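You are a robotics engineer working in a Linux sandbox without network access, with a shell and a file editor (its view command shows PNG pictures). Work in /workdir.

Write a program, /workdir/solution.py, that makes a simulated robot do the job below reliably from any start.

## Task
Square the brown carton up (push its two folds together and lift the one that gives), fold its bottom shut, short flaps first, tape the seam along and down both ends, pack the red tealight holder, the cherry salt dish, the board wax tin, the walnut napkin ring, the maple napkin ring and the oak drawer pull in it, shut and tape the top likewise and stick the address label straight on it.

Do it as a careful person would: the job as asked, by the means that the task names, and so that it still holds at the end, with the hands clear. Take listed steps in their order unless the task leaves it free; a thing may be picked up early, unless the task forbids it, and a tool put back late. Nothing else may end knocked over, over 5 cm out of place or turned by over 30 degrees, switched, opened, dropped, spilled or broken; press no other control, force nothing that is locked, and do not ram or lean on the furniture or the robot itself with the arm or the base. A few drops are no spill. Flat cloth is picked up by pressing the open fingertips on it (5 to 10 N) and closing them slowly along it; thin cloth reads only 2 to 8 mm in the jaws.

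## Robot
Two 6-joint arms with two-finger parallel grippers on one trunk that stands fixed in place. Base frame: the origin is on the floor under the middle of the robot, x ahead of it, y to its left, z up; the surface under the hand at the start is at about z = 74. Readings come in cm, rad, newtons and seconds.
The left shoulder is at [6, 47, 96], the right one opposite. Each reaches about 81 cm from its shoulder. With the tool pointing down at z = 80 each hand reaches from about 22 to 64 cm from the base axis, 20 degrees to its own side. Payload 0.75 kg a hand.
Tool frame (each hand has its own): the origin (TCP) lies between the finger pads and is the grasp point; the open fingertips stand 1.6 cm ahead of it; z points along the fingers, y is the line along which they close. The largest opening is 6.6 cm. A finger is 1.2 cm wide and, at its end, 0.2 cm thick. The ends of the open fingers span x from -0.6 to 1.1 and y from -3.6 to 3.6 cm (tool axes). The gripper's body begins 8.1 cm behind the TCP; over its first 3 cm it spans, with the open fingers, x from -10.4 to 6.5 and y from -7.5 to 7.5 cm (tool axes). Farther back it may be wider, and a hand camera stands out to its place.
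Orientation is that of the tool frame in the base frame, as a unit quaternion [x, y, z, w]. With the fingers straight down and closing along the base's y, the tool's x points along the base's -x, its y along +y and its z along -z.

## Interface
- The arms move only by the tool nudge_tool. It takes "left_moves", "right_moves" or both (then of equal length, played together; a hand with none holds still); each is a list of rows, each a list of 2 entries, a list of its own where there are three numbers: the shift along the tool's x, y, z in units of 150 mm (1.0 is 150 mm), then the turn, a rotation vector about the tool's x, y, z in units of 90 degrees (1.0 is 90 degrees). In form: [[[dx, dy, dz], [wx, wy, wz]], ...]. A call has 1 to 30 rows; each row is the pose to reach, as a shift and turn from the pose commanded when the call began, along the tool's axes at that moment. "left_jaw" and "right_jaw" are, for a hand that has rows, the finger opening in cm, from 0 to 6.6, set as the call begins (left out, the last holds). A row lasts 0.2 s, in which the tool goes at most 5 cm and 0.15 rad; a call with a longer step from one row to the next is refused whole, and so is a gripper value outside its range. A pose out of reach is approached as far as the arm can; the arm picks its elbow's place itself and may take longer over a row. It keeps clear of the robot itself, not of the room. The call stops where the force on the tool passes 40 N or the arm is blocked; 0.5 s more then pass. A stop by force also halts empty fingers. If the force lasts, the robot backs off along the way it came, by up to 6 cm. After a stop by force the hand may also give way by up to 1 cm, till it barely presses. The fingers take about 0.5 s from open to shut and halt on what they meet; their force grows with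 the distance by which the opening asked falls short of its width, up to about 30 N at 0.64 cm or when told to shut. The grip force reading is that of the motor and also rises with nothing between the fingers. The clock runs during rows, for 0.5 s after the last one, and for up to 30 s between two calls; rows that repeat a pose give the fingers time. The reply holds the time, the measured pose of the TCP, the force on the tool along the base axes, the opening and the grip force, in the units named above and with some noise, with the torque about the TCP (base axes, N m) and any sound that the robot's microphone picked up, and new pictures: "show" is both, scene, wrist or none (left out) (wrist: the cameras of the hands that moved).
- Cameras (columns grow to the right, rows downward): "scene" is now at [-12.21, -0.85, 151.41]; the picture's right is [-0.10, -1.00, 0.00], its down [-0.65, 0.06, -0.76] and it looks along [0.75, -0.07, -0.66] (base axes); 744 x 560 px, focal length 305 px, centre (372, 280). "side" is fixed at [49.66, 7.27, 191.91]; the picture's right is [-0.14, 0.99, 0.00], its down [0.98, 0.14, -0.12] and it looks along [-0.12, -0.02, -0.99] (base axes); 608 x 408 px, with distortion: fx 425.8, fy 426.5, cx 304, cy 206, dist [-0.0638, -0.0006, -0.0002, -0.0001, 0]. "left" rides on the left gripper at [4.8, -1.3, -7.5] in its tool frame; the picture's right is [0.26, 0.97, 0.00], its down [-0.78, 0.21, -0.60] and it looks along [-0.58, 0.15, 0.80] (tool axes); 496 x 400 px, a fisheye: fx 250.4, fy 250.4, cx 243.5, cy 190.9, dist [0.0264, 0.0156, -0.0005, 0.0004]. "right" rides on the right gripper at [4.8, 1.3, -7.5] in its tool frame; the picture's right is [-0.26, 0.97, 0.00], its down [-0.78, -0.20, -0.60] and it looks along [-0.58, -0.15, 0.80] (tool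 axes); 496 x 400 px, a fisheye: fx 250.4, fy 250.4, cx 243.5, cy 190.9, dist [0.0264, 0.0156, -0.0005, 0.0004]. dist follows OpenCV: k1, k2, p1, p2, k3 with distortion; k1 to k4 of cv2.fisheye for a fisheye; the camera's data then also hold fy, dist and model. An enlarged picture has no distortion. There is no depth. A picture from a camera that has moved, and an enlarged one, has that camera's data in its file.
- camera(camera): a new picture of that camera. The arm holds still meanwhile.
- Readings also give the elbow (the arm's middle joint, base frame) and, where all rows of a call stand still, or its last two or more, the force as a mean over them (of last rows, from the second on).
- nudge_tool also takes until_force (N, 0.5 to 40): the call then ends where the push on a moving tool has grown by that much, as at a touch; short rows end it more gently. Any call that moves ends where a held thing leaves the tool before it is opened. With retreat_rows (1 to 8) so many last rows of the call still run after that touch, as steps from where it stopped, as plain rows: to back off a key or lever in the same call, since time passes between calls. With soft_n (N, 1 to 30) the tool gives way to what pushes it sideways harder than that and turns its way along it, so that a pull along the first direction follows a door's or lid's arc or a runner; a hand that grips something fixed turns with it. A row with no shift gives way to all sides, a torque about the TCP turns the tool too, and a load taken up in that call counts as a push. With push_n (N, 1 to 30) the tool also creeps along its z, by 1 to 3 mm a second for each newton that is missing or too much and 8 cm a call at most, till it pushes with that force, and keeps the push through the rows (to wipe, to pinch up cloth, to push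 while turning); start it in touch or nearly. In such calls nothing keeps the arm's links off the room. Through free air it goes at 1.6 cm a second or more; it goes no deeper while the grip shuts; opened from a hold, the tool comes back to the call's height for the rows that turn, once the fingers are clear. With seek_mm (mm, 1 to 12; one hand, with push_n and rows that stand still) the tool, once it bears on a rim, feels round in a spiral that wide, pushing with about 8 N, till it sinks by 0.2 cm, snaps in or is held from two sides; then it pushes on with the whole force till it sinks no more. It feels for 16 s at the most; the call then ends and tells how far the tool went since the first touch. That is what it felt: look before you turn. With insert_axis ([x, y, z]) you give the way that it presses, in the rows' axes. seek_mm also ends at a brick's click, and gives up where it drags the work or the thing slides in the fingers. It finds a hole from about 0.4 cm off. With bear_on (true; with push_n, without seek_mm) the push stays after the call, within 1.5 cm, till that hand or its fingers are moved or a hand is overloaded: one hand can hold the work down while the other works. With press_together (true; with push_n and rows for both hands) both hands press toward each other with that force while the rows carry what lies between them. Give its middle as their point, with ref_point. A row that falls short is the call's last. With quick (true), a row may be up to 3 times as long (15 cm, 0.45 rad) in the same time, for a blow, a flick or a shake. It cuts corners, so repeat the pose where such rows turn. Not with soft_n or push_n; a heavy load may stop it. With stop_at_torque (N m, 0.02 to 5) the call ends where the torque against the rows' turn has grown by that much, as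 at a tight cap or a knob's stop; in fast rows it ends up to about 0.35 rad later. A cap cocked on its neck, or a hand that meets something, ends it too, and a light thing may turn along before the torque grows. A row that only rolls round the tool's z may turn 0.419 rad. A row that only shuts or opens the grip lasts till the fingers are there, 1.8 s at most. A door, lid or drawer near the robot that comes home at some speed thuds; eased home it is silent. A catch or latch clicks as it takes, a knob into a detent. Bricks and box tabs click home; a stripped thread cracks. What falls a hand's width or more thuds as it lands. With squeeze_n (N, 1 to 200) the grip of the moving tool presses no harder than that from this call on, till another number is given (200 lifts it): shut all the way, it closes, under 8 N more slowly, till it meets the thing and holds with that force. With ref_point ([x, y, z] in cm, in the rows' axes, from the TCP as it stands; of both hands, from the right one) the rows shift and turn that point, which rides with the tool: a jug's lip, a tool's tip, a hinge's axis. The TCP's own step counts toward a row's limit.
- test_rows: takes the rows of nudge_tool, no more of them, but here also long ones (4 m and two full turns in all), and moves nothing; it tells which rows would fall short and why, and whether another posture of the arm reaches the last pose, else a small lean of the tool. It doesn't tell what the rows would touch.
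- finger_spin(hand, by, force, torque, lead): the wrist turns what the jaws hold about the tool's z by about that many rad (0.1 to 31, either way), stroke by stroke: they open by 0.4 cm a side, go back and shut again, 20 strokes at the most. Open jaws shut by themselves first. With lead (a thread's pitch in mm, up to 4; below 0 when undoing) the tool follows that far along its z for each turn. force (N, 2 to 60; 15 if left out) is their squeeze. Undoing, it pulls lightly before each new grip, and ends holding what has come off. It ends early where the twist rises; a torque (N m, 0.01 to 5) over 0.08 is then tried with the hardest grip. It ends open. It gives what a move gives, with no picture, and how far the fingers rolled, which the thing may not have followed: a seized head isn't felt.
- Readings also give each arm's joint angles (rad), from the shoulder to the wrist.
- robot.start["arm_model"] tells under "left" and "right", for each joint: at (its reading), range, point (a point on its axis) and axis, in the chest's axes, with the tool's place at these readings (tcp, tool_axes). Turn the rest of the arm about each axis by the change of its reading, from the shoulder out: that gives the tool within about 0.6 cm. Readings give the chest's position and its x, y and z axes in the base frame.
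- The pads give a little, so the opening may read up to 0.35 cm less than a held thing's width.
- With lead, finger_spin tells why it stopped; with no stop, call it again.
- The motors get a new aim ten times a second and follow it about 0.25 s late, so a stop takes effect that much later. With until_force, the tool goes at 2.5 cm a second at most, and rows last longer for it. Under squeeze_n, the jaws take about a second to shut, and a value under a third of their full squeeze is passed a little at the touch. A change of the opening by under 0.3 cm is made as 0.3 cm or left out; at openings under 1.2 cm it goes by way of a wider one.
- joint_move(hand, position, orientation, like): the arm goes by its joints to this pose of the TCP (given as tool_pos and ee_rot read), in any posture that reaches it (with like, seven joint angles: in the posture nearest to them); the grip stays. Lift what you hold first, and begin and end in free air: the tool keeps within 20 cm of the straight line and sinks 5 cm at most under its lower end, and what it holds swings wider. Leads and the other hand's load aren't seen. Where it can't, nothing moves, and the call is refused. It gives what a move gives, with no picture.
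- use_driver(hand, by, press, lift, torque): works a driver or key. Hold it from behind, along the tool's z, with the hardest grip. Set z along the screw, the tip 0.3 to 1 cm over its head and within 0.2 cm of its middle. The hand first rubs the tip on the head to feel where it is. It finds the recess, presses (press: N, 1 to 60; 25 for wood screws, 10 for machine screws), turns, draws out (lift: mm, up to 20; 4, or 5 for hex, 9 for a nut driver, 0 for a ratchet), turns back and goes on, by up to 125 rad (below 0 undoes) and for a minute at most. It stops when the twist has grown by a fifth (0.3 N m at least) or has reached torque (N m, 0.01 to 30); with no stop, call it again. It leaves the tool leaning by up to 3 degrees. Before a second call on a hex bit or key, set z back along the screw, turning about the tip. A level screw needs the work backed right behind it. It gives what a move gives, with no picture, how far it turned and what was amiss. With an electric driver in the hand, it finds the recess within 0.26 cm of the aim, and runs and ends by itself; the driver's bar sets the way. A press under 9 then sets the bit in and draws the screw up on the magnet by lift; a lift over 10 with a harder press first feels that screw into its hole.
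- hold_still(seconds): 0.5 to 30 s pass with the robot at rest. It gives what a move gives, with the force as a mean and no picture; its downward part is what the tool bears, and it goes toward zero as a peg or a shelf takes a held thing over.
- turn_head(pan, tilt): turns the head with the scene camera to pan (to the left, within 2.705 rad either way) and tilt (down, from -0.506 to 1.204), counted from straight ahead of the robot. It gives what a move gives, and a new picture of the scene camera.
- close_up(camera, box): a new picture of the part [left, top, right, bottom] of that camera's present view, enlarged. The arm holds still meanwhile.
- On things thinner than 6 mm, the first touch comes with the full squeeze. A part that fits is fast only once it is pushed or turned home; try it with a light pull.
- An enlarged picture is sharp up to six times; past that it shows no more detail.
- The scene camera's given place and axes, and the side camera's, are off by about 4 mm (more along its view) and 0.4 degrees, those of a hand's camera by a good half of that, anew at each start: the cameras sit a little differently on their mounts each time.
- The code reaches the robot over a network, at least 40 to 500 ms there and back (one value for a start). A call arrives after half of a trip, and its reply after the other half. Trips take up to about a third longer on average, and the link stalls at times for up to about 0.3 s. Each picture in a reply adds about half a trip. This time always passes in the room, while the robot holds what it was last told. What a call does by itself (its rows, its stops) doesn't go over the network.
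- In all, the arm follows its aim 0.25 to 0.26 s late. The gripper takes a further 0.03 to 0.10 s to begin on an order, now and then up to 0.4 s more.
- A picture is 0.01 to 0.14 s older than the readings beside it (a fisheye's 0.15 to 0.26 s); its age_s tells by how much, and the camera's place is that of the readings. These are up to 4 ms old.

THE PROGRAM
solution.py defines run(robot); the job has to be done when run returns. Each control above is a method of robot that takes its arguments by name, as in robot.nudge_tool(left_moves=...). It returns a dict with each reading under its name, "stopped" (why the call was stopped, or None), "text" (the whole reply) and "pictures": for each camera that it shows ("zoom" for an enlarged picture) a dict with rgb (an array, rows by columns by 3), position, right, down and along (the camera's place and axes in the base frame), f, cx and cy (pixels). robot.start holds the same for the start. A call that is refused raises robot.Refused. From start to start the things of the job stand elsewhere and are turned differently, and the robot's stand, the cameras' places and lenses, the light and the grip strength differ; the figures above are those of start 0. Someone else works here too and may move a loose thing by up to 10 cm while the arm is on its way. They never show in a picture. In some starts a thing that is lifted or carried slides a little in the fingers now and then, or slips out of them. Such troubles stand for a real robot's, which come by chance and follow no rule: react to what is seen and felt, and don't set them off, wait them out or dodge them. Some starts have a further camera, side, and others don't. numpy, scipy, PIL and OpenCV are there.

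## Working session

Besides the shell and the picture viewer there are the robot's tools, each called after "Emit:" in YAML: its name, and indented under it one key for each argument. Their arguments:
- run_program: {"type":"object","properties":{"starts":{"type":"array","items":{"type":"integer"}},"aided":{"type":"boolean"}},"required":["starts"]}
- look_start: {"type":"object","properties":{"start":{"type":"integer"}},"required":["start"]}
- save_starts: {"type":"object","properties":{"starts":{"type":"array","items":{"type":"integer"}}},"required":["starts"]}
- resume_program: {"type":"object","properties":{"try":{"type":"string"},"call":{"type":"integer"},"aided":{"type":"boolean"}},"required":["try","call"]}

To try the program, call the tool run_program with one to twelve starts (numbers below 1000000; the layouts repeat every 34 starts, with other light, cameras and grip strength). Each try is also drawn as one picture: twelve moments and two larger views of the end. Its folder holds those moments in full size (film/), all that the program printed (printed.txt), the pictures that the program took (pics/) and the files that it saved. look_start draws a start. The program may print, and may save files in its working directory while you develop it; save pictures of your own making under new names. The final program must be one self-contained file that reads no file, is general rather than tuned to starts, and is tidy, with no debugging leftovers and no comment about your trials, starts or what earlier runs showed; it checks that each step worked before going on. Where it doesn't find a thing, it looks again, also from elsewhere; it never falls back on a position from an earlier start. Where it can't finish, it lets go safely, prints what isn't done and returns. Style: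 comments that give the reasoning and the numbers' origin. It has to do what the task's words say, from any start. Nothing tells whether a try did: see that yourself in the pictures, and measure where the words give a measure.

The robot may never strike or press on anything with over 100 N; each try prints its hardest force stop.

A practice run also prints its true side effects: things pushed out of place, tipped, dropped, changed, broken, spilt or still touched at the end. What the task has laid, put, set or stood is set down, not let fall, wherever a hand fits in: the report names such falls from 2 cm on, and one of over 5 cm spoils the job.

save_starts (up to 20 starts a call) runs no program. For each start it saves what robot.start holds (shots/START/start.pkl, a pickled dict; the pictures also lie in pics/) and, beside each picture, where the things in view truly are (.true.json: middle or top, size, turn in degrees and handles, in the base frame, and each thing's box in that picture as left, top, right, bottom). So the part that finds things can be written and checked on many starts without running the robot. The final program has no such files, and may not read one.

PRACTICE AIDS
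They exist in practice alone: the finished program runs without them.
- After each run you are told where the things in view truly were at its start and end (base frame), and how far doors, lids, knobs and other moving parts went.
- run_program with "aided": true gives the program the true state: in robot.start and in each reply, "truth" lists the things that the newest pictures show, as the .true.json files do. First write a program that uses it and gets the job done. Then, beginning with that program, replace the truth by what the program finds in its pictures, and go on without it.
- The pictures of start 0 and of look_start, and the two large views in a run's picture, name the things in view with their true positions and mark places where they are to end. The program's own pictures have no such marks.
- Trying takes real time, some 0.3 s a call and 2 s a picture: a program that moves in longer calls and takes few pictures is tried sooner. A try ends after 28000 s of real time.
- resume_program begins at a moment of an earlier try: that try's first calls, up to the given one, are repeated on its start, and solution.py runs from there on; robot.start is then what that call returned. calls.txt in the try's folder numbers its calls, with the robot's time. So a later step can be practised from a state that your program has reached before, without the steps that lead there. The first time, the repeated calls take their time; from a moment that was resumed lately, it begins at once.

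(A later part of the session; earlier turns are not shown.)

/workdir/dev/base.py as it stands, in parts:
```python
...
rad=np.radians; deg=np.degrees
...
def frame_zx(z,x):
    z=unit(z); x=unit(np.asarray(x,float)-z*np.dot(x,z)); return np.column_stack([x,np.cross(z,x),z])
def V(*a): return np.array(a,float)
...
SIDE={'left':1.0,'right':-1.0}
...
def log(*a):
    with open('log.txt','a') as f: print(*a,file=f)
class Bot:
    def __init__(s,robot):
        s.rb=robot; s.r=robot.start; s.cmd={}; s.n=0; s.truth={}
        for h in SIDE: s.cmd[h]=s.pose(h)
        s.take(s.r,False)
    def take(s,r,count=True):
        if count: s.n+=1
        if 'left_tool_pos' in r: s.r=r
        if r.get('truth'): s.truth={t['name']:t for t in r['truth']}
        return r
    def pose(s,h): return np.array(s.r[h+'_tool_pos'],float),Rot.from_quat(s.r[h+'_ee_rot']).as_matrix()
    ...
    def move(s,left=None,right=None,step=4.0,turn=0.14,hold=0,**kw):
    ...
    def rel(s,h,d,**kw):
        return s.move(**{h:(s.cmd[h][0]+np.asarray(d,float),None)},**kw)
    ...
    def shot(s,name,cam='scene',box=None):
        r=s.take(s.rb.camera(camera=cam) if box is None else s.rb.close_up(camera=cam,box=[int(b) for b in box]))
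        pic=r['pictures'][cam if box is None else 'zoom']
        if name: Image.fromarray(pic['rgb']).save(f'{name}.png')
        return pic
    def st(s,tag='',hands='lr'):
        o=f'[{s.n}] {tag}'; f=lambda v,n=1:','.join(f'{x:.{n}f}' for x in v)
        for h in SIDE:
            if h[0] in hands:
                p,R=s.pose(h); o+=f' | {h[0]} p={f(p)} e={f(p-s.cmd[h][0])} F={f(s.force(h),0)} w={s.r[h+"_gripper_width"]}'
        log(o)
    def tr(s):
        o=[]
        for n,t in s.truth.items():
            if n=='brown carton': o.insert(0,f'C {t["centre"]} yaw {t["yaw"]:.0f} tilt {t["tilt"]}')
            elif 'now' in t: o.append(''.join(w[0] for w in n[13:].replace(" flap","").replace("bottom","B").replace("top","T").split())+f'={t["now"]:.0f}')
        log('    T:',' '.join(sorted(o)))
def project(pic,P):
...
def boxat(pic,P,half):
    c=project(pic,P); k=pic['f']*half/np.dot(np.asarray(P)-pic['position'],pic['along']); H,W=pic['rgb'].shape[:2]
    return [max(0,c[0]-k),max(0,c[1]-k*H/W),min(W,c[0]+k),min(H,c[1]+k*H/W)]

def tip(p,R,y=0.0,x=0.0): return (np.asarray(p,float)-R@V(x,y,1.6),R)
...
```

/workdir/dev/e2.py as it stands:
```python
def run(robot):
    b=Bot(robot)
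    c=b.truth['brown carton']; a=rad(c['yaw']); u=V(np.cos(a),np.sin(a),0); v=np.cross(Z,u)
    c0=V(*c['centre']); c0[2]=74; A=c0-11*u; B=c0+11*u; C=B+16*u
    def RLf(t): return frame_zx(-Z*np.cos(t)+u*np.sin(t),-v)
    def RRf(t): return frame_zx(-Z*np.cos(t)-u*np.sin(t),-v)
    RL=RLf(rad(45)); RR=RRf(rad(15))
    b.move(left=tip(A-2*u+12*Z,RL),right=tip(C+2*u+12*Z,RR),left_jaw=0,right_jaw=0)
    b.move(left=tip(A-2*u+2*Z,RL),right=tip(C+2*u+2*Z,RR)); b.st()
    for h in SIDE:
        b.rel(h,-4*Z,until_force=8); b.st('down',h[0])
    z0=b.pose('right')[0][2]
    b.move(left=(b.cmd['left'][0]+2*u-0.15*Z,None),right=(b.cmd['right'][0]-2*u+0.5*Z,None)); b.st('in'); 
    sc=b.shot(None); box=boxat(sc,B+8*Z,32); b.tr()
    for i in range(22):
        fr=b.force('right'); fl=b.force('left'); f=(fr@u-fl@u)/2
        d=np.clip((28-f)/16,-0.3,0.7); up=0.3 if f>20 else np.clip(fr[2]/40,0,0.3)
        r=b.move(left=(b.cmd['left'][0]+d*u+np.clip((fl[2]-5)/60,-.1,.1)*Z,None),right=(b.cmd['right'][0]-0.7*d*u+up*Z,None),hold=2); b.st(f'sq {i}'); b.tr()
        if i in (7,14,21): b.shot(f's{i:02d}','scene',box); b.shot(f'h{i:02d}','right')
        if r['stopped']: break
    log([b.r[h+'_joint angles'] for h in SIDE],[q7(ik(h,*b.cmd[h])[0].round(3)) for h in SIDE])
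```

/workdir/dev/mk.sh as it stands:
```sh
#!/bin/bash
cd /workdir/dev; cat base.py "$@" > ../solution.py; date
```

```bash
cd /workdir; dev/L 700; python3 dev/util.py 3 400 'h*.png' 's[0-3]*.png'
```

```text
runs/009_start1
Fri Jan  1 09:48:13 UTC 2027
[2]  | l p=46.3,21.9,77.6 e=-0.1,-0.1,0.4 F=-2,-0,2 w=0.0 | r p=46.5,-21.1,78.3 e=0.1,0.4,0.7 F=-0,1,3 w=0.0
  stopped: row 1 (left hand): TOUCH
[3] down | l p=46.3,21.9,74.5 e=0.0,0.0,0.0 F=-1,2,5 w=0.0
  stopped: row 1 (right hand): TOUCH
[4] down | r p=46.3,-20.5,77.6 e=0.0,0.0,0.0 F=0,1,0 w=0.0
[5] in | l p=46.0,20.0,74.6 e=-0.3,0.1,0.3 F=-3,1,2 w=0.0 | r p=46.3,-18.7,78.5 e=0.1,-0.2,0.4 F=-4,-1,1 w=0.0
    T: C [46.4, 7.9, 74.2] yaw -90 tilt 0 bB=0 bT=0 bw=178 lB=0 lT=0 lw=2
[7] sq 0 | l p=46.2,19.5,74.5 e=-0.1,0.3,0.2 F=-2,2,3 w=0.0 | r p=46.5,-18.3,78.7 e=0.2,-0.3,0.6 F=-5,-2,1 w=0.0
    T: C [46.4, 7.4, 74.2] yaw -90 tilt 0 bB=0 bT=0 bw=178 lB=0 lT=0 lw=2
[8] sq 1 | l p=46.3,19.0,74.5 e=0.1,0.5,0.3 F=-3,2,2 w=0.0 | r p=46.5,-17.8,78.8 e=0.2,-0.3,0.6 F=-4,-2,-0 w=0.0
    T: C [46.4, 6.9, 74.2] yaw -90 tilt 0 bB=0 bT=0 bw=178 lB=0 lT=0 lw=2
[9] sq 2 | l p=46.6,18.6,74.5 e=0.3,0.8,0.3 F=-4,5,5 w=0.0 | r p=46.5,-17.3,78.7 e=0.2,-0.3,0.6 F=-3,-2,2 w=0.0
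    T: C [46.4, 6.5, 74.2] yaw -90 tilt 0 bB=0 bT=0 bw=178 lB=0 lT=0 lw=2
[10] sq 3 | l p=46.6,17.9,74.5 e=0.3,0.8,0.3 F=-4,3,3 w=0.0 | r p=46.6,-16.9,78.7 e=0.3,-0.3,0.6 F=-4,-3,1 w=0.0
    T: C [46.5, 5.8, 74.2] yaw -90 tilt 0 bB=0 bT=0 bw=178 lB=0 lT=0 lw=2
[11] sq 4 | l p=46.8,17.4,74.5 e=0.5,1.0,0.4 F=-4,5,6 w=0.0 | r p=46.5,-16.4,78.8 e=0.2,-0.3,0.5 F=-4,-2,1 w=0.0
    T: C [46.5, 5.3, 74.2] yaw -90 tilt 0 bB=0 bT=0 bw=178 lB=0 lT=0 lw=2
[12] sq 5 | l p=46.5,16.2,74.5 e=0.3,0.5,0.4 F=-3,3,4 w=0.0 | r p=46.6,-15.9,78.8 e=0.3,-0.3,0.6 F=-4,-3,0 w=0.0
    T: C [45.7, 4.1, 74.2] yaw -87 tilt 0 bB=0 bT=0 bw=178 fT=0 lT=0 lw=2
[13] sq 6 | l p=46.7,15.9,74.6 e=0.5,0.9,0.4 F=-4,5,5 w=0.0 | r p=46.5,-15.4,78.8 e=0.3,-0.3,0.6 F=-4,-3,2 w=0.0
    T: C [45.6, 3.8, 74.2] yaw -87 tilt 0 bB=0 bT=0 bw=178 fT=0 lT=0 lw=2
[14] sq 7 | l p=46.9,15.4,74.6 e=0.7,1.1,0.4 F=-4,6,6 w=0.0 | r p=46.5,-14.8,78.9 e=0.3,-0.3,0.6 F=-4,-3,1 w=0.0
    T: C [45.5, 3.3, 74.2] yaw -86 tilt 0 bB=0 bT=0 bw=178 fT=0 lT=0 lw=2
[17] sq 8 | l p=47.1,15.0,74.6 e=0.9,1.4,0.4 F=-3,6,6 w=0.0 | r p=46.5,-14.4,78.9 e=0.2,-0.3,0.6 F=-4,-3,2 w=0.0
    T: C [45.5, 2.9, 74.2] yaw -86 tilt 0 bB=0 bT=0 bw=178 fT=0 lT=0 lw=2 rB=-0
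[18] sq 9 | l p=47.3,14.4,74.6 e=1.0,1.5,0.4 F=-3,6,7 w=0.0 | r p=46.5,-13.9,78.9 e=0.3,-0.3,0.5 F=-3,-3,2 w=0.0
    T: C [45.5, 2.2, 74.2] yaw -86 tilt 0 bB=0 bT=0 bw=178 fT=0 lT=0 lw=2 rB=-0
[19] sq 10 | l p=47.3,13.6,74.6 e=1.0,1.4,0.4 F=-4,5,5 w=0.0 | r p=46.6,-13.4,78.9 e=0.3,-0.3,0.5 F=-4,-3,2 w=0.0
    T: C [45.6, 1.5, 74.2] yaw -86 tilt 0 bB=0 bT=0 bw=178 fT=0 lT=0 lw=2 rB=-0
[20] sq 11 | l p=47.2,13.0,74.6 e=1.0,1.5,0.4 F=-3,6,4 w=0.0 | r p=46.6,-12.9,79.0 e=0.3,-0.3,0.5 F=-4,-2,-0 w=0.0
    T: C [45.6, 0.8, 74.2] yaw -86 tilt 0 bB=0 bT=0 bw=178 fT=0 lT=0 lw=2 rB=-0
[21] sq 12 | l p=47.3,12.2,74.6 e=1.0,1.4,0.4 F=-4,6,5 w=0.0 | r p=46.6,-12.5,78.9 e=0.3,-0.3,0.5 F=-4,-3,1 w=0.0
    T: C [45.6, 0.1, 74.2] yaw -86 tilt 0 bB=0 bT=0 bw=178 fT=0 lT=0 lw=2 rB=-0
[22] sq 13 | l p=47.1,11.3,74.6 e=0.8,1.2,0.4 F=-2,4,4 w=0.0 | r p=46.6,-11.9,79.0 e=0.3,-0.3,0.5 F=-4,-3,1 w=0.0
    T: C [45.7, -0.8, 74.2] yaw -86 tilt 0 bB=0 bT=0 bw=178 fT=0 lT=0 lw=2 rB=-0
[23] sq 14 | l p=46.6,10.1,74.6 e=0.4,0.7,0.4 F=-4,6,6 w=0.0 | r p=46.6,-11.5,79.0 e=0.3,-0.3,0.6 F=-4,-3,1 w=0.0
    T: C [45.6, -2.0, 74.2] yaw -87 tilt 0 bB=0 bT=0 bw=178 fT=0 lT=0 lw=2 rB=-0
[26] sq 15 | l p=46.8,9.5,74.7 e=0.6,0.7,0.4 F=-2,5,6 w=0.0 | r p=46.6,-11.0,79.1 e=0.3,-0.3,0.6 F=-3,-2,1 w=0.0
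    T: C [45.1, -2.6, 74.2] yaw -87 tilt 0 bB=0 bT=0 bw=178 fB=0 fT=0 lT=0 lw=2
[27] sq 16 | l p=47.5,9.4,74.7 e=1.2,1.4,0.4 F=-4,8,6 w=0.0 | r p=46.6,-10.5,79.1 e=0.3,-0.3,0.5 F=-2,-3,2 w=0.0
    T: C [44.8, -2.7, 74.2] yaw -87 tilt 0 bB=0 bT=0 bw=178 fB=0 fT=0 lT=0 lw=2
[28] sq 17 | l p=48.0,9.4,74.7 e=1.7,2.1,0.4 F=-3,12,6 w=0.0 | r p=46.6,-10.1,79.1 e=0.3,-0.4,0.5 F=-4,-4,0 w=0.0
    T: C [44.8, -2.7, 74.2] yaw -87 tilt 0 bB=0 bT=0 bw=178 fB=0 fT=0 lT=0 lw=2
[29] sq 18 | l p=48.6,9.5,74.7 e=2.3,2.9,0.4 F=-4,15,7 w=0.0 | r p=46.7,-9.5,79.1 e=0.4,-0.3,0.5 F=-3,-3,1 w=0.0
    T: C [44.8, -2.7, 74.2] yaw -87 tilt 0 bB=0 bT=0 bw=178 fB=0 fT=0 lT=0 lw=2
[30] sq 19 | l p=49.1,9.1,74.7 e=2.8,3.2,0.3 F=-5,13,9 w=0.0 | r p=46.7,-9.1,79.1 e=0.4,-0.3,0.5 F=-4,-3,1 w=0.0
    T: C [44.6, -2.8, 74.2] yaw -86 tilt 0 bT=0 bw=178 fB=0 fT=0 lB=0 lT=0 lw=2
[31] sq 20 | l p=49.4,9.1,74.7 e=3.1,3.8,0.3 F=-9,22,12 w=0.0 | r p=46.7,-8.5,79.1 e=0.4,-0.3,0.5 F=-4,-3,0 w=0.0
    T: C [44.8, -2.8, 74.2] yaw -87 tilt 0 bT=0 bw=178 fB=0 fT=0 lB=0 lT=0 lw=2
[32] sq 21 | l p=49.9,8.9,74.7 e=3.6,4.4,0.2 F=-9,23,11 w=0.0 | r p=46.7,-8.1,79.1 e=0.5,-0.4,0.5 F=-4,-3,1 w=0.0
    T: C [45.1, -2.8, 74.2] yaw -88 tilt 0 bT=0 bw=178 fB=0 fT=0 lB=0 lT=0 lw=2
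[[0.513, 0.913, 0.0, 1.419, 1.173, 0.686, -0.332], [0.689, 0.813, 0.0, 1.243, 0.26, 0.909, 0.538]] [[0.611, 0.925, 0.0, 1.406, 1.193, 0.682, -0.319], [0.699, 0.819, 0.0, 1.247, 0.267, 0.904, 0.537]]
6
```

View /tmp/m.png

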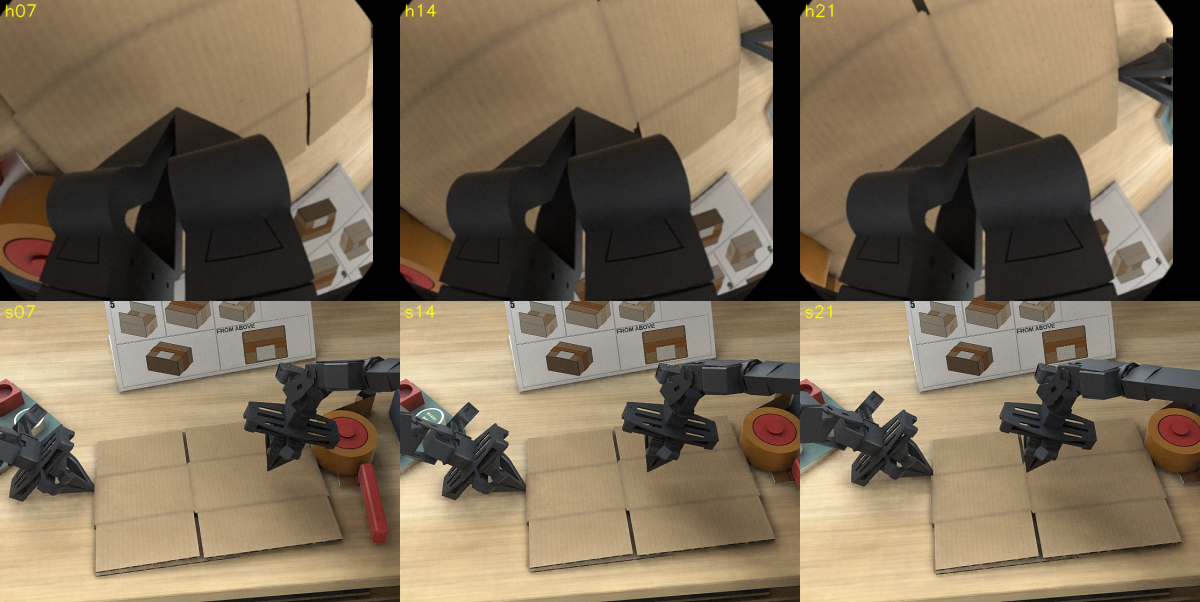

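```bash
cd /workdir/dev
python3 - <<'E'
s=open('base.py').read()
s=s.replace("""        log(o)
    def tr(s):
        o=[]""","""        log(o+(' | '+s.trs(tr) if tr else ''))
    def tr(s): log('    T:',s.trs('all'))
    def trs(s,keys):
        o=[]""").replace("def st(s,tag='',hands='lr'):","def st(s,tag='',hands='lr',tr=None):")
s=s.replace("log('    T:',' '.join(sorted(o)))","return ' '.join(sorted(x for x in o if keys=='all' or x[0]=='C' or x[:2] in keys.split()))")
s=s.replace("if r.get('truth'): s.truth={t['name']:t for t in r['truth']}","if r.get('truth'): s.truth={t['name']:t for t in r['truth']}; s.seen.update(s.truth)").replace("s.truth={}\n","s.truth={}; s.seen={}\n")
open('base.py','w').write(s)
s=open('e2.py').read()
s=s.replace("b.st(f'sq {i}'); b.tr()","b.st(f'sq {i}',tr='lw')").replace("range(22)","range(16)").replace("(7,14,21)","(5,10,15)").replace("-0.3,0.7)","-0.3,1.0)")
open('e2.py','w').write(s)
E
./mk.sh e2.py
```

```text
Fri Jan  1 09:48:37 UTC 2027
```

Emit:
run_program:
  starts: [0]
  aided: true

```text
start 0: the program ran to its end; ended at 29 s after 25 calls; force stops 0; side effects: carton is still touched; picture: runs/010_start0/film.png
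truly, at the start (base frame, cm): brown carton middle [39.8, 10.6, 74.2], turned -98.0 degrees; red tealight holder middle [53.3, 31.2, 76.9], turned 126.0 degrees; brown carton inside top [35.4, 11.3, 82.3], turned -98.0 degrees; cherry salt dish middle [62.1, 48.6, 76.7], turned 126.0 degrees; board wax tin middle [48.1, 38.3, 76.3], turned 126.0 degrees; walnut napkin ring middle [67.3, 41.5, 76.7], turned 126.0 degrees; maple napkin ring middle [55.1, 43.5, 76.7], turned 126.0 degrees; oak drawer pull middle [60.3, 36.3, 76.9], turned 126.0 degrees; address label middle [55.0, -46.5, 81.5], turned -88.0 degrees; brown carton back bottom flap middle [28.6, -3.9, 75.1], turned to 0.0 degrees (shut 90.0, open 0.0); brown carton back wall middle [37.6, -5.2, 75.1], turned to 178.0 degrees (shut 90.0, open 0.0); brown carton front bottom flap middle [30.8, 11.9, 74.2], turned to 0.0 degrees (shut 90.0, open 0.0); brown carton left bottom flap middle [31.6, 14.8, 74.8], turned to 0.0 degrees (shut 90.0, open 0.0); brown carton left wall middle [40.3, 13.6, 74.8], turned to 2.0 degrees (shut 90.0, open 0.0); brown carton back top flap middle [46.7, -6.5, 75.1], turned to 0.0 degrees (shut 90.0, open 0.0); brown carton front top flap middle [48.9, 9.4, 74.2], turned to 0.0 degrees (shut 90.0, open 0.0)
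truly, at the end (base frame, cm): brown carton middle [41.2, 9.9, 74.8], turned -98.0 degrees; red tealight holder middle [53.3, 31.2, 76.9], turned 126.0 degrees; brown carton inside top [36.6, 10.7, 82.9], turned -98.0 degrees; cherry salt dish middle [62.1, 48.6, 76.7], turned 126.0 degrees; board wax tin middle [48.1, 38.3, 76.3], turned 126.0 degrees; walnut napkin ring middle [67.3, 41.5, 76.7], turned 126.0 degrees; maple napkin ring middle [55.1, 43.5, 76.7], turned 126.0 degrees; oak drawer pull middle [60.3, 36.3, 76.9], turned 126.0 degrees; address label middle [55.0, -46.5, 81.5], turned -88.0 degrees; brown carton right wall middle [38.7, -8.9, 75.5], turned to 2.0 degrees (shut 90.0, open 0.0); brown carton left wall middle [41.6, 12.9, 75.4], turned to 2.0 degrees (shut 90.0, open 0.0); brown carton back wall middle [39.0, -5.9, 76.1], turned to 178.0 degrees (shut 90.0, open 0.0); brown carton left bottom flap middle [32.9, 14.1, 75.2], turned to 0.0 degrees (shut 90.0, open 0.0); red tape gun middle [43.5, -27.6, 76.9], turned 5.0 degrees; brown carton right bottom flap middle [30.0, -7.7, 75.3], turned to -0.0 degrees (shut 90.0, open 0.0); brown carton left top flap middle [50.3, 11.8, 75.6], turned to 0.0 degrees (shut 90.0, open 0.0)
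truly, parts that move: brown carton back bottom flap turns from 90 (shut) to 0 (open) degrees: 0 at the start, 0 to 0 on the way, 0 at the end; brown carton back wall turns from 90 (shut) to 0 (open) degrees: 178 at the start, 178 to 178 on the way, 178 at the end; brown carton front bottom flap turns from 90 (shut) to 0 (open) degrees: 0 at the start, 0 to 0 on the way, 0 at the end; brown carton left bottom flap turns from 90 (shut) to 0 (open) degrees: 0 at the start, 0 to 0 on the way, 0 at the end; brown carton left wall turns from 90 (shut) to 0 (open) degrees: 2 at the start, 2 to 2 on the way, 2 at the end; brown carton back top flap turns from 90 (shut) to 0 (open) degrees: 0 at the start, 0 to 0 on the way, 0 at the end; brown carton front top flap turns from 90 (shut) to 0 (open) degrees: 0 at the start, 0 to 0 on the way, 0 at the end; brown carton left top flap turns from 90 (shut) to 0 (open) degrees: 0 at the start, 0 to 0 on the way, 0 at the end
```

```bash
cd /workdir; dev/L 700; python3 dev/util.py 3 400 'h*.png' 's[0-3]*.png'
```

```text
runs/010_start0
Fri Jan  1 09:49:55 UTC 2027
[2]  | l p=41.7,24.6,77.5 e=-0.1,0.0,0.4 F=-2,0,3 w=0.0 | r p=35.6,-18.1,78.0 e=-0.1,0.5,0.4 F=1,1,1 w=0.0
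  stopped: row 1 (left hand): TOUCH
[3] down | l p=41.7,24.6,75.3 e=0.0,0.0,0.0 F=-2,1,5 w=0.0
  stopped: row 1 (right hand): TOUCH
[4] down | r p=35.7,-18.0,75.3 e=0.0,0.0,0.0 F=-1,-2,7 w=0.0
[5] in | l p=41.6,23.0,75.4 e=0.1,0.4,0.2 F=-2,4,2 w=0.0 | r p=35.9,-16.7,75.8 e=-0.0,-0.6,-0.0 F=-4,-5,2 w=0.0
    T: C [39.7, 10.1, 74.2] yaw -98 tilt 0 bT=0 bw=178 fB=0 lB=0 lT=0 lw=2
[7] sq 0 | l p=41.8,23.0,75.3 e=0.5,1.3,0.2 F=-4,9,6 w=0.0 | r p=36.2,-16.5,75.6 e=0.1,-1.2,-0.2 F=-5,-10,3 w=0.0 | C [39.9, 10.3, 74.4] yaw -98 tilt 1 lw=2
[8] sq 1 | l p=42.0,22.9,75.3 e=0.8,2.3,0.2 F=-8,16,12 w=0.0 | r p=36.4,-16.6,75.5 e=0.3,-1.9,-0.4 F=-8,-16,4 w=0.0 | C [40.1, 10.2, 74.4] yaw -98 tilt 1 lw=2
[9] sq 2 | l p=42.1,22.9,75.3 e=1.1,3.0,0.1 F=-8,22,15 w=0.0 | r p=36.6,-16.5,75.5 e=0.4,-2.4,-0.5 F=-8,-21,9 w=0.0 | C [40.2, 10.2, 74.4] yaw -98 tilt 1 lw=2
[10] sq 3 | l p=42.2,22.9,75.3 e=1.1,3.4,0.0 F=-11,24,16 w=0.0 | r p=36.9,-16.6,75.6 e=0.7,-2.8,-0.8 F=-7,-20,0 w=0.0 | C [40.3, 10.2, 74.4] yaw -97 tilt 1 lw=2
[11] sq 4 | l p=42.2,22.8,75.3 e=1.2,3.7,-0.1 F=-13,26,19 w=0.0 | r p=37.1,-16.6,75.6 e=0.8,-3.1,-1.0 F=-6,-21,-0 w=0.0 | C [40.4, 10.2, 74.4] yaw -97 tilt 1 lw=2
[12] sq 5 | l p=42.2,22.8,75.3 e=1.3,4.0,-0.2 F=-14,28,19 w=0.0 | r p=37.2,-16.6,75.8 e=0.9,-3.3,-1.1 F=-6,-22,1 w=0.0 | C [40.4, 10.2, 74.4] yaw -97 tilt 1 lw=2
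[15] sq 6 | l p=42.3,22.8,75.3 e=1.4,4.2,-0.3 F=-12,28,18 w=0.0 | r p=37.3,-16.7,75.9 e=1.0,-3.5,-1.4 F=-5,-21,-0 w=0.0 | C [40.5, 10.1, 74.5] yaw -97 tilt 1 lw=2
[16] sq 7 | l p=42.3,22.7,75.3 e=1.5,4.4,-0.4 F=-12,29,18 w=0.0 | r p=37.4,-16.7,76.0 e=1.0,-3.7,-1.5 F=-4,-22,-1 w=0.0 | C [40.6, 10.1, 74.5] yaw -97 tilt 0 lw=2
[17] sq 8 | l p=42.8,22.7,75.4 e=1.9,4.6,-0.4 F=-9,28,14 w=0.0 | r p=37.4,-16.7,76.1 e=1.1,-3.8,-1.8 F=-5,-24,-2 w=0.0 | C [40.9, 10.0, 74.5] yaw -98 tilt 1 lw=2
[18] sq 9 | l p=42.8,22.7,75.4 e=2.0,4.7,-0.5 F=-8,27,12 w=0.0 | r p=37.4,-16.7,76.1 e=1.0,-4.0,-2.0 F=-4,-22,-3 w=0.0 | C [40.9, 10.0, 74.5] yaw -98 tilt 1 lw=2
[19] sq 10 | l p=42.9,22.6,75.4 e=2.1,4.9,-0.6 F=-9,28,12 w=0.0 | r p=37.5,-16.8,76.3 e=1.1,-4.2,-2.2 F=-3,-24,-1 w=0.0 | C [41.0, 10.0, 74.6] yaw -98 tilt 1 lw=2
[22] sq 11 | l p=42.9,22.6,75.4 e=2.2,5.0,-0.7 F=-7,29,12 w=0.0 | r p=37.6,-16.8,76.4 e=1.1,-4.3,-2.4 F=-3,-23,-1 w=0.0 | C [41.0, 10.0, 74.6] yaw -98 tilt 1 lw=2
[23] sq 12 | l p=43.0,22.6,75.4 e=2.2,5.2,-0.8 F=-7,30,9 w=0.0 | r p=37.6,-16.8,76.6 e=1.2,-4.5,-2.4 F=-4,-25,-4 w=0.0 | C [41.1, 9.9, 74.7] yaw -98 tilt 1 lw=2
[24] sq 13 | l p=43.0,22.6,75.4 e=2.3,5.3,-0.9 F=-6,29,8 w=0.0 | r p=37.7,-16.8,76.8 e=1.2,-4.5,-2.5 F=-4,-26,-3 w=0.0 | C [41.1, 9.9, 74.7] yaw -98 tilt 1 lw=2
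  stopped: row 3 (left hand): the arm was blocked (hand on something outside)
[25] sq 14 | l p=43.0,22.7,75.4 e=0.0,0.0,0.0 F=0,-0,1 w=0.0 | r p=37.8,-16.9,77.1 e=0.0,0.0,0.0 F=-1,-0,-0 w=0.0 | C [41.2, 9.9, 74.8] yaw -98 tilt 2 lw=2
[[0.269, 0.691, 0.0, 1.901, 1.21, 0.815, -0.785], [0.691, 0.541, 0.0, 1.854, 0.258, 0.625, 0.663]] [[0.269, 0.688, 0.0, 1.904, 1.211, 0.813, -0.785], [0.69, 0.538, 0.0, 1.856, 0.26, 0.625, 0.661]]
4
```

View /tmp/m.png

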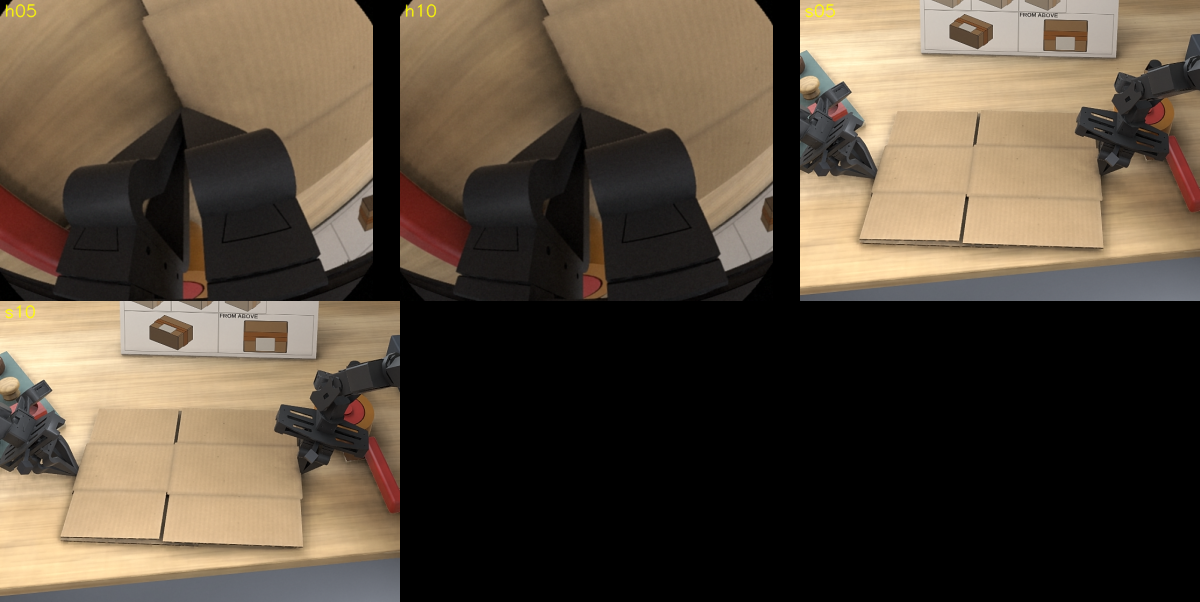

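```bash
cd /workdir/dev; cat >> base.py <<'E'
def settle(b,h,p,R=None,n=3,tol=0.08,axes=V(1,1,1)):
    for i in range(n):
        e=(p-b.pose(h)[0])*axes
        if np.abs(e).max()<tol: break
        b.move(**{h:(b.cmd[h][0]+e,R)},hold=1)
def flat(b):
    c=b.seen['brown carton']; a=rad(c['yaw']); u=V(np.cos(a),np.sin(a),0); v=np.cross(Z,u)
    c0=V(*c['centre']); c0[2]=74; A=c0-11*u
    return A,A+22*u,A+38*u,u,v
E
cat > e2.py <<'E'
def run(robot):
    b=Bot(robot)
    A,B,C,u,v=flat(b)
    def RLf(t): return frame_zx(-Z*np.cos(t)+u*np.sin(t),-v)
    def RRf(t): return frame_zx(-Z*np.cos(t)-u*np.sin(t),-v)
    RL=RLf(rad(42)); RR=RRf(rad(38))
    b.move(left=tip(A-2*u+12*Z,RL),right=tip(C+1.5*u+12*Z,RR),left_jaw=0,right_jaw=0)
    b.move(left=tip(A-2*u+2*Z,RL),right=tip(C+1.5*u+2*Z,RR)); b.st()
    z0={}
    for h in SIDE:
        b.rel(h,-4*Z,until_force=8); b.st('down',h[0]); z0[h]=b.pose(h)[0][2]
    sc=b.shot(None); box=boxat(sc,B+8*Z,32)
    for i,(ha,hc) in enumerate([(0.2,0.6),(0.2,0.8),(0.2,1.0),(0.35,0.7),(0.35,0.9),(0.05,0.7)]):
        A,B,C,u,v=flat(b)
        pl=tip(A-0.8*u,RL)[0]; pr=tip(C+0.8*u,RR)[0]; pl[2]=z0['left']+ha; pr[2]=z0['right']+hc
        b.move(left=(pl,None),right=(pr,None))
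        settle(b,'left',pl); settle(b,'right',pr)
        b.move(left=(b.cmd['left'][0]+1.5*u,None),right=(b.cmd['right'][0]-1.5*u,None),step=0.5); b.st(f'{ha} {hc}',tr='lw')
        b.shot(f'h{i}r','right',[150,90,340,240]); b.shot(f'h{i}l','left',[150,90,340,240])
        b.move(left=(b.cmd['left'][0]+3*u+0.5*Z,None),right=(b.cmd['right'][0]-2.6*u+1*Z,None),step=0.7); b.st('  sq',tr='lw')
        b.rel('right',2*Z,step=0.7); b.st('  up',tr='lw')
        if b.seen['brown carton left wall']['now']>3: break
        b.move(left=(b.cmd['left'][0]-4.5*u-0.5*Z,None),right=(b.cmd['right'][0]+4.1*u-3*Z,None),step=1)
    b.shot('s','scene',box)
E
./mk.sh e2.py
```

```text
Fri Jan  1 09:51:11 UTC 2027
```

Emit:
run_program:
  starts: [0]
  aided: true

```text
start 0: the program ran to its end; ended at 83 s after 75 calls; force stops 0; side effects: order gun was pushed out of place; order gun is still touched; picture: runs/011_start0/film.png
truly, at the start (base frame, cm): brown carton middle [39.8, 10.6, 74.2], turned -98.0 degrees; red tealight holder middle [53.3, 31.2, 76.9], turned 126.0 degrees; brown carton inside top [35.4, 11.3, 82.3], turned -98.0 degrees; cherry salt dish middle [62.1, 48.6, 76.7], turned 126.0 degrees; board wax tin middle [48.1, 38.3, 76.3], turned 126.0 degrees; walnut napkin ring middle [67.3, 41.5, 76.7], turned 126.0 degrees; maple napkin ring middle [55.1, 43.5, 76.7], turned 126.0 degrees; oak drawer pull middle [60.3, 36.3, 76.9], turned 126.0 degrees; address label middle [55.0, -46.5, 81.5], turned -88.0 degrees; brown carton back bottom flap middle [28.6, -3.9, 75.1], turned to 0.0 degrees (shut 90.0, open 0.0); brown carton back wall middle [37.6, -5.2, 75.1], turned to 178.0 degrees (shut 90.0, open 0.0); brown carton front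 bottom flap middle [30.8, 11.9, 74.2], turned to 0.0 degrees (shut 90.0, open 0.0); brown carton left bottom flap middle [31.6, 14.8, 74.8], turned to 0.0 degrees (shut 90.0, open 0.0); brown carton left wall middle [40.3, 13.6, 74.8], turned to 2.0 degrees (shut 90.0, open 0.0); brown carton back top flap middle [46.7, -6.5, 75.1], turned to 0.0 degrees (shut 90.0, open 0.0); brown carton front top flap middle [48.9, 9.4, 74.2], turned to 0.0 degrees (shut 90.0, open 0.0)
truly, at the end (base frame, cm): brown carton middle [35.5, -13.0, 74.2], turned -79.0 degrees; red tealight holder middle [53.3, 31.2, 76.9], turned 126.0 degrees; brown carton inside top [31.1, -13.9, 82.3], turned -79.0 degrees; cherry salt dish middle [62.1, 48.6, 76.7], turned 126.0 degrees; board wax tin middle [48.1, 38.3, 76.3], turned 126.0 degrees; walnut napkin ring middle [67.3, 41.5, 76.7], turned 126.0 degrees; maple napkin ring middle [55.1, 43.5, 76.7], turned 126.0 degrees; oak drawer pull middle [60.3, 36.3, 76.9], turned 126.0 degrees; address label middle [56.0, -47.8, 81.5], turned -85.0 degrees; brown carton right wall middle [39.0, -31.7, 74.5], turned to 2.0 degrees (shut 90.0, open 0.0); red tape gun middle [47.2, -47.3, 76.9], turned 73.0 degrees; brown carton back wall middle [38.4, -28.8, 75.1], turned to 178.0 degrees (shut 90.0, open 0.0); brown carton left wall middle [34.9, -10.1, 74.8], turned to 2.0 degrees (shut 90.0, open 0.0); brown carton back top flap middle [47.4, -27.1, 75.1], turned to 0.0 degrees (shut 90.0, open 0.0); brown carton right bottom flap middle [30.4, -33.3, 74.5], turned to 0.0 degrees (shut 90.0, open 0.0); brown carton left top flap middle [43.5, -8.5, 74.8], turned to 0.0 degrees (shut 90.0, open 0.0)
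truly, parts that move: brown carton back bottom flap turns from 90 (shut) to 0 (open) degrees: 0 at the start, 0 to 0 on the way, 0 at the end; brown carton back wall turns from 90 (shut) to 0 (open) degrees: 178 at the start, 178 to 178 on the way, 178 at the end; brown carton front bottom flap turns from 90 (shut) to 0 (open) degrees: 0 at the start, 0 to 0 on the way, 0 at the end; brown carton left bottom flap turns from 90 (shut) to 0 (open) degrees: 0 at the start, 0 to 0 on the way, 0 at the end; brown carton left wall turns from 90 (shut) to 0 (open) degrees: 2 at the start, 2 to 2 on the way, 2 at the end; brown carton back top flap turns from 90 (shut) to 0 (open) degrees: 0 at the start, 0 to 0 on the way, 0 at the end; brown carton front top flap turns from 90 (shut) to 0 (open) degrees: 0 at the start, 0 to 0 on the way, 0 at the end; brown carton left top flap turns from 90 (shut) to 0 (open) degrees: 0 at the start, 0 to 0 on the way, 0 at the end
```

```bash
cd /workdir; dev/L 700; python3 dev/util.py 4 330 'h*.png' 's.png'
```

```text
runs/011_start0
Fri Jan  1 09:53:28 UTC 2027
[2]  | l p=41.9,24.6,77.7 e=0.2,0.0,0.5 F=-1,0,2 w=0.0 | r p=35.3,-18.4,77.5 e=-0.4,0.2,0.3 F=-1,-1,1 w=0.0
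  stopped: row 1 (left hand): TOUCH
[3] down | l p=41.7,24.6,75.4 e=0.0,0.0,0.0 F=-2,2,6 w=0.0
  stopped: row 1 (right hand): TOUCH
[4] down | r p=35.3,-18.3,77.4 e=0.0,0.0,0.0 F=1,0,5 w=0.0
[10] 0.2 0.6 | l p=41.5,22.0,75.7 e=-0.2,0.2,0.0 F=-2,1,2 w=0.0 | r p=36.3,-16.1,78.8 e=-0.1,-0.2,-0.0 F=-2,-2,-1 w=0.0 | C [39.6, 9.3, 74.2] yaw -98 tilt 0 lw=2
[13]   sq | l p=41.1,19.4,76.0 e=-0.1,0.6,-0.2 F=-1,2,1 w=0.0 | r p=36.5,-13.6,79.8 e=-0.2,-0.3,-0.0 F=-2,-2,0 w=0.0 | C [39.4, 6.8, 74.3] yaw -97 tilt 1 lw=2
[14]   up | l p=41.2,19.4,76.0 e=-0.1,0.5,-0.2 F=-1,2,0 w=0.0 | r p=36.5,-13.8,81.0 e=-0.3,-0.5,-0.8 F=1,2,-3 w=0.0 | C [39.4, 6.8, 74.3] yaw -97 tilt 1 lw=2
[23] 0.2 0.8 | l p=41.0,18.2,75.5 e=0.0,0.3,0.1 F=-2,2,2 w=0.0 | r p=35.8,-20.6,78.4 e=-0.2,-0.4,0.0 F=-1,-2,0 w=0.0 | C [37.9, 5.4, 74.2] yaw -90 tilt 0 lw=2
[26]   sq | l p=40.7,15.2,75.9 e=0.1,0.3,0.1 F=-3,4,2 w=0.0 | r p=36.0,-18.0,79.1 e=-0.3,-0.3,-0.2 F=-2,-2,0 w=0.0 | C [37.2, 2.3, 74.2] yaw -86 tilt 0 lw=2
[27]   up | l p=40.7,15.2,75.9 e=0.1,0.3,0.1 F=-3,2,2 w=0.0 | r p=36.1,-18.1,80.5 e=-0.3,-0.4,-0.8 F=-0,-0,-3 w=0.0 | C [37.2, 2.3, 74.2] yaw -86 tilt 0 lw=2
[34] 0.2 1.0 | l p=37.1,13.9,76.3 e=0.0,0.5,0.1 F=-1,2,2 w=0.0 | r p=38.7,-25.2,78.4 e=-0.4,-0.2,0.1 F=-3,-1,2 w=0.0 | C [37.4, 1.3, 74.5] yaw -84 tilt 2 lw=2
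[37]   sq | l p=37.2,10.8,76.8 e=-0.0,0.4,0.1 F=-4,4,1 w=0.0 | r p=38.3,-22.7,78.7 e=-0.6,-0.2,-0.6 F=-1,-0,-2 w=0.0 | C [37.7, -1.7, 74.7] yaw -84 tilt 2 lw=2
[38]   up | l p=37.3,10.8,76.7 e=0.0,0.4,0.1 F=-3,3,2 w=0.0 | r p=38.5,-22.8,80.5 e=-0.5,-0.3,-0.8 F=-1,-0,-3 w=0.0 | C [37.7, -1.7, 74.7] yaw -84 tilt 2 lw=2
[45] 0.35 0.7 | l p=36.7,10.0,75.8 e=0.1,0.6,0.0 F=-3,4,2 w=0.0 | r p=40.2,-28.9,78.1 e=-0.3,-0.0,0.2 F=-3,-1,1 w=0.0 | C [37.7, -2.5, 74.2] yaw -84 tilt 0 lw=2
[48]   sq | l p=37.1,7.6,75.9 e=0.1,1.2,-0.3 F=-6,10,2 w=0.0 | r p=39.7,-26.4,78.1 e=-0.6,-0.2,-0.8 F=-1,-0,-3 w=0.0 | C [38.0, -4.7, 74.2] yaw -84 tilt 0 lw=2
[49]   up | l p=37.1,7.6,75.9 e=0.1,1.2,-0.3 F=-6,10,3 w=0.0 | r p=40.0,-26.4,80.3 e=-0.2,-0.2,-0.6 F=2,1,-3 w=0.0 | C [38.1, -4.7, 74.2] yaw -84 tilt 0 lw=2
[56] 0.35 0.9 | l p=36.7,7.5,75.7 e=0.0,1.2,0.1 F=-11,18,15 w=0.0 | r p=41.0,-31.8,78.3 e=-0.4,0.0,-0.1 F=-1,-1,0 w=0.0 | C [38.0, -4.8, 74.2] yaw -83 tilt 0 lw=2
[59]   sq | l p=37.5,4.0,75.9 e=0.4,0.7,-0.2 F=-4,5,3 w=0.0 | r p=40.7,-29.2,78.9 e=-0.4,-0.0,-0.5 F=2,-1,-4 w=0.0 | C [38.2, -8.3, 74.2] yaw -86 tilt 0 lw=2
[60]   up | l p=37.5,4.0,75.9 e=0.4,0.7,-0.2 F=-5,7,4 w=0.0 | r p=40.8,-29.3,80.7 e=-0.3,-0.1,-0.7 F=1,0,-3 w=0.0 | C [38.2, -8.3, 74.2] yaw -86 tilt 0 lw=2
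[69] 0.05 0.7 | l p=38.3,3.7,75.6 e=1.6,1.4,0.8 F=-3,13,14 w=0.0 | r p=40.0,-36.5,78.2 e=-0.9,0.5,0.6 F=-17,-2,24 w=0.0 | C [38.3, -8.8, 74.2] yaw -86 tilt 0 lw=2
[72]   sq | l p=38.9,0.9,75.8 e=2.0,1.5,0.5 F=-2,5,6 w=0.0 | r p=40.5,-34.3,78.2 e=-0.3,0.0,-0.4 F=3,0,-3 w=0.0 | C [35.5, -12.2, 74.2] yaw -79 tilt 0 lw=2
[73]   up | l p=37.3,-0.3,75.8 e=0.4,0.3,0.5 F=-4,7,7 w=0.0 | r p=40.6,-34.4,80.0 e=-0.1,0.0,-0.5 F=2,-1,-2 w=0.0 | C [35.5, -13.0, 74.2] yaw -79 tilt 0 lw=2
13
```

View /tmp/m.png

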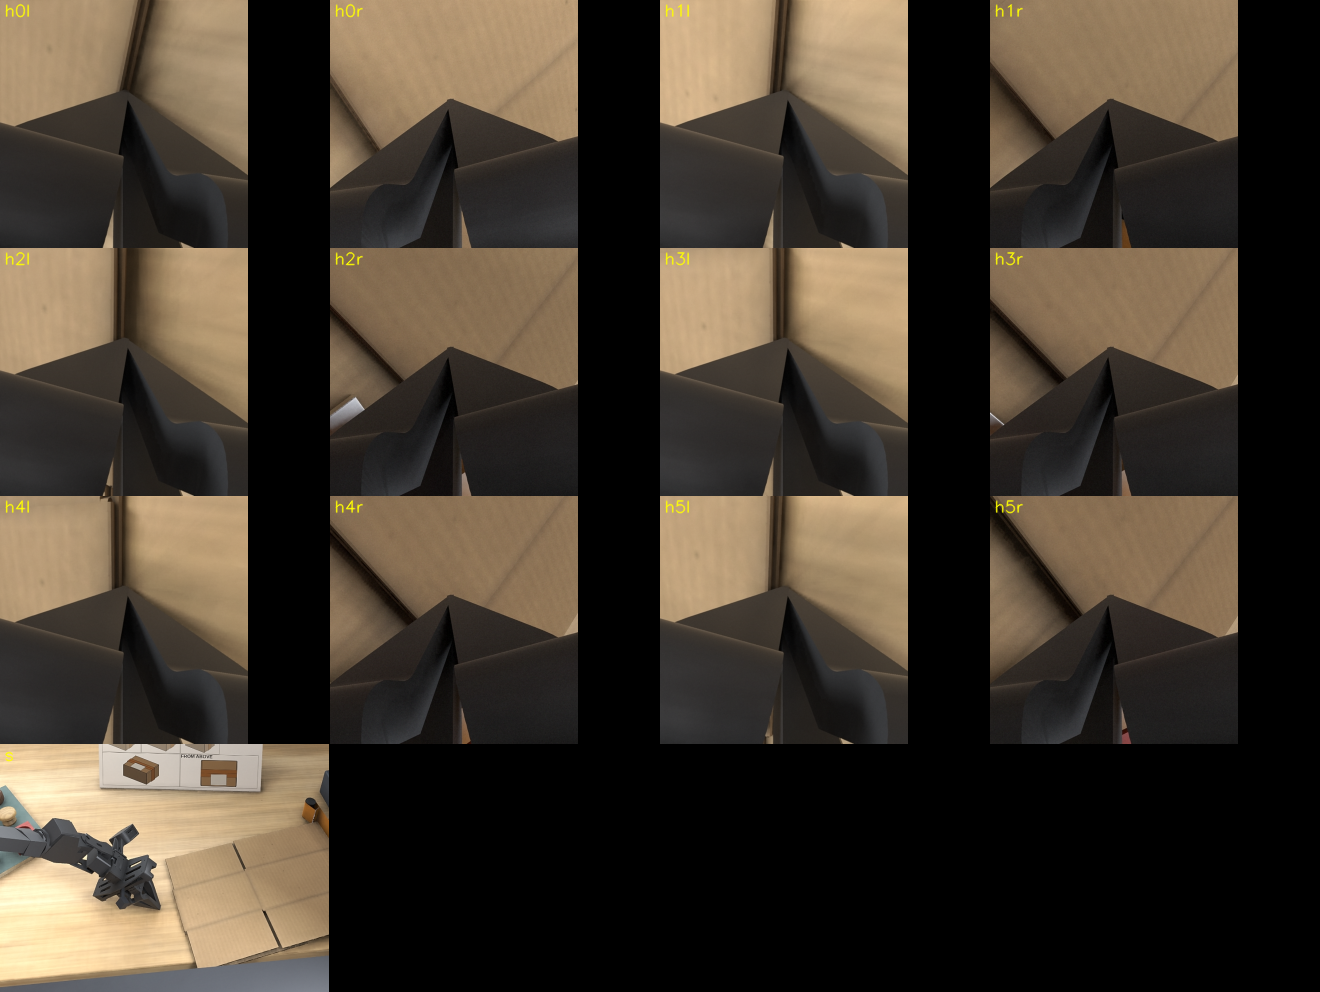

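```bash
cd /workdir/dev; cat > e2.py <<'E'
def run(robot):
    b=Bot(robot)
    A,B,C,u,v=flat(b)
    def RLf(t): return frame_zx(-Z*np.cos(t)+u*np.sin(t),-u)
    def RRf(t): return frame_zx(-Z*np.cos(t)-u*np.sin(t),u)
    RL=RLf(rad(28)); RR=RRf(rad(28))
    b.move(left=tip(A-2*u+12*Z,RL),right=tip(C+2*u+12*Z,RR),left_jaw=0,right_jaw=0)
    b.move(left=tip(A-2*u+2*Z,RL),right=tip(C+2*u+2*Z,RR)); b.st()
    z0={}
    for h in SIDE:
        b.rel(h,-4*Z,until_force=8); b.st('down',h[0]); z0[h]=b.pose(h)[0][2]
        if z0[h]>76.7: return
    sc=b.shot(None); box=boxat(sc,B+8*Z,32)
    for i,(ha,hc) in enumerate([(0.0,0.45),(0.0,0.3),(0.0,0.6),(0.1,0.45)]):
        A,B,C,u,v=flat(b)
        pl=tip(A-1.5*u,RL)[0]; pr=tip(C+1.5*u,RR)[0]; pl[2]=z0['left']+ha; pr[2]=z0['right']+hc
        b.move(left=(pl,None),right=(pr,None))
        settle(b,'left',pl,axes=Z); settle(b,'right',pr,axes=Z)
        b.move(left=(b.cmd['left'][0]+1.7*u,None),right=(b.cmd['right'][0]-1.7*u,None),step=0.5); b.st(f'{ha} {hc}',tr='lw')
        b.shot(f'h{i}r','right',[150,90,340,240]); b.shot(f'h{i}l','left',[150,90,340,240])
        if np.linalg.norm(flat(b)[0]-A)>1.5: break
        b.move(left=(b.cmd['left'][0]+2.6*u+0.3*Z,None),right=(b.cmd['right'][0]-2.6*u+1*Z,None),step=0.7); b.st('  sq',tr='lw')
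        b.rel('right',2*Z,step=0.7); b.st('  up',tr='lw')
        if b.seen['brown carton left wall']['now']>3: break
        b.move(left=(b.cmd['left'][0]-4.3*u-0.3*Z,None),right=(b.cmd['right'][0]+4.3*u-3*Z,None),step=1)
    b.shot('s','scene',box)
E
./mk.sh e2.py
```

```text
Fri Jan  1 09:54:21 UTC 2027
```

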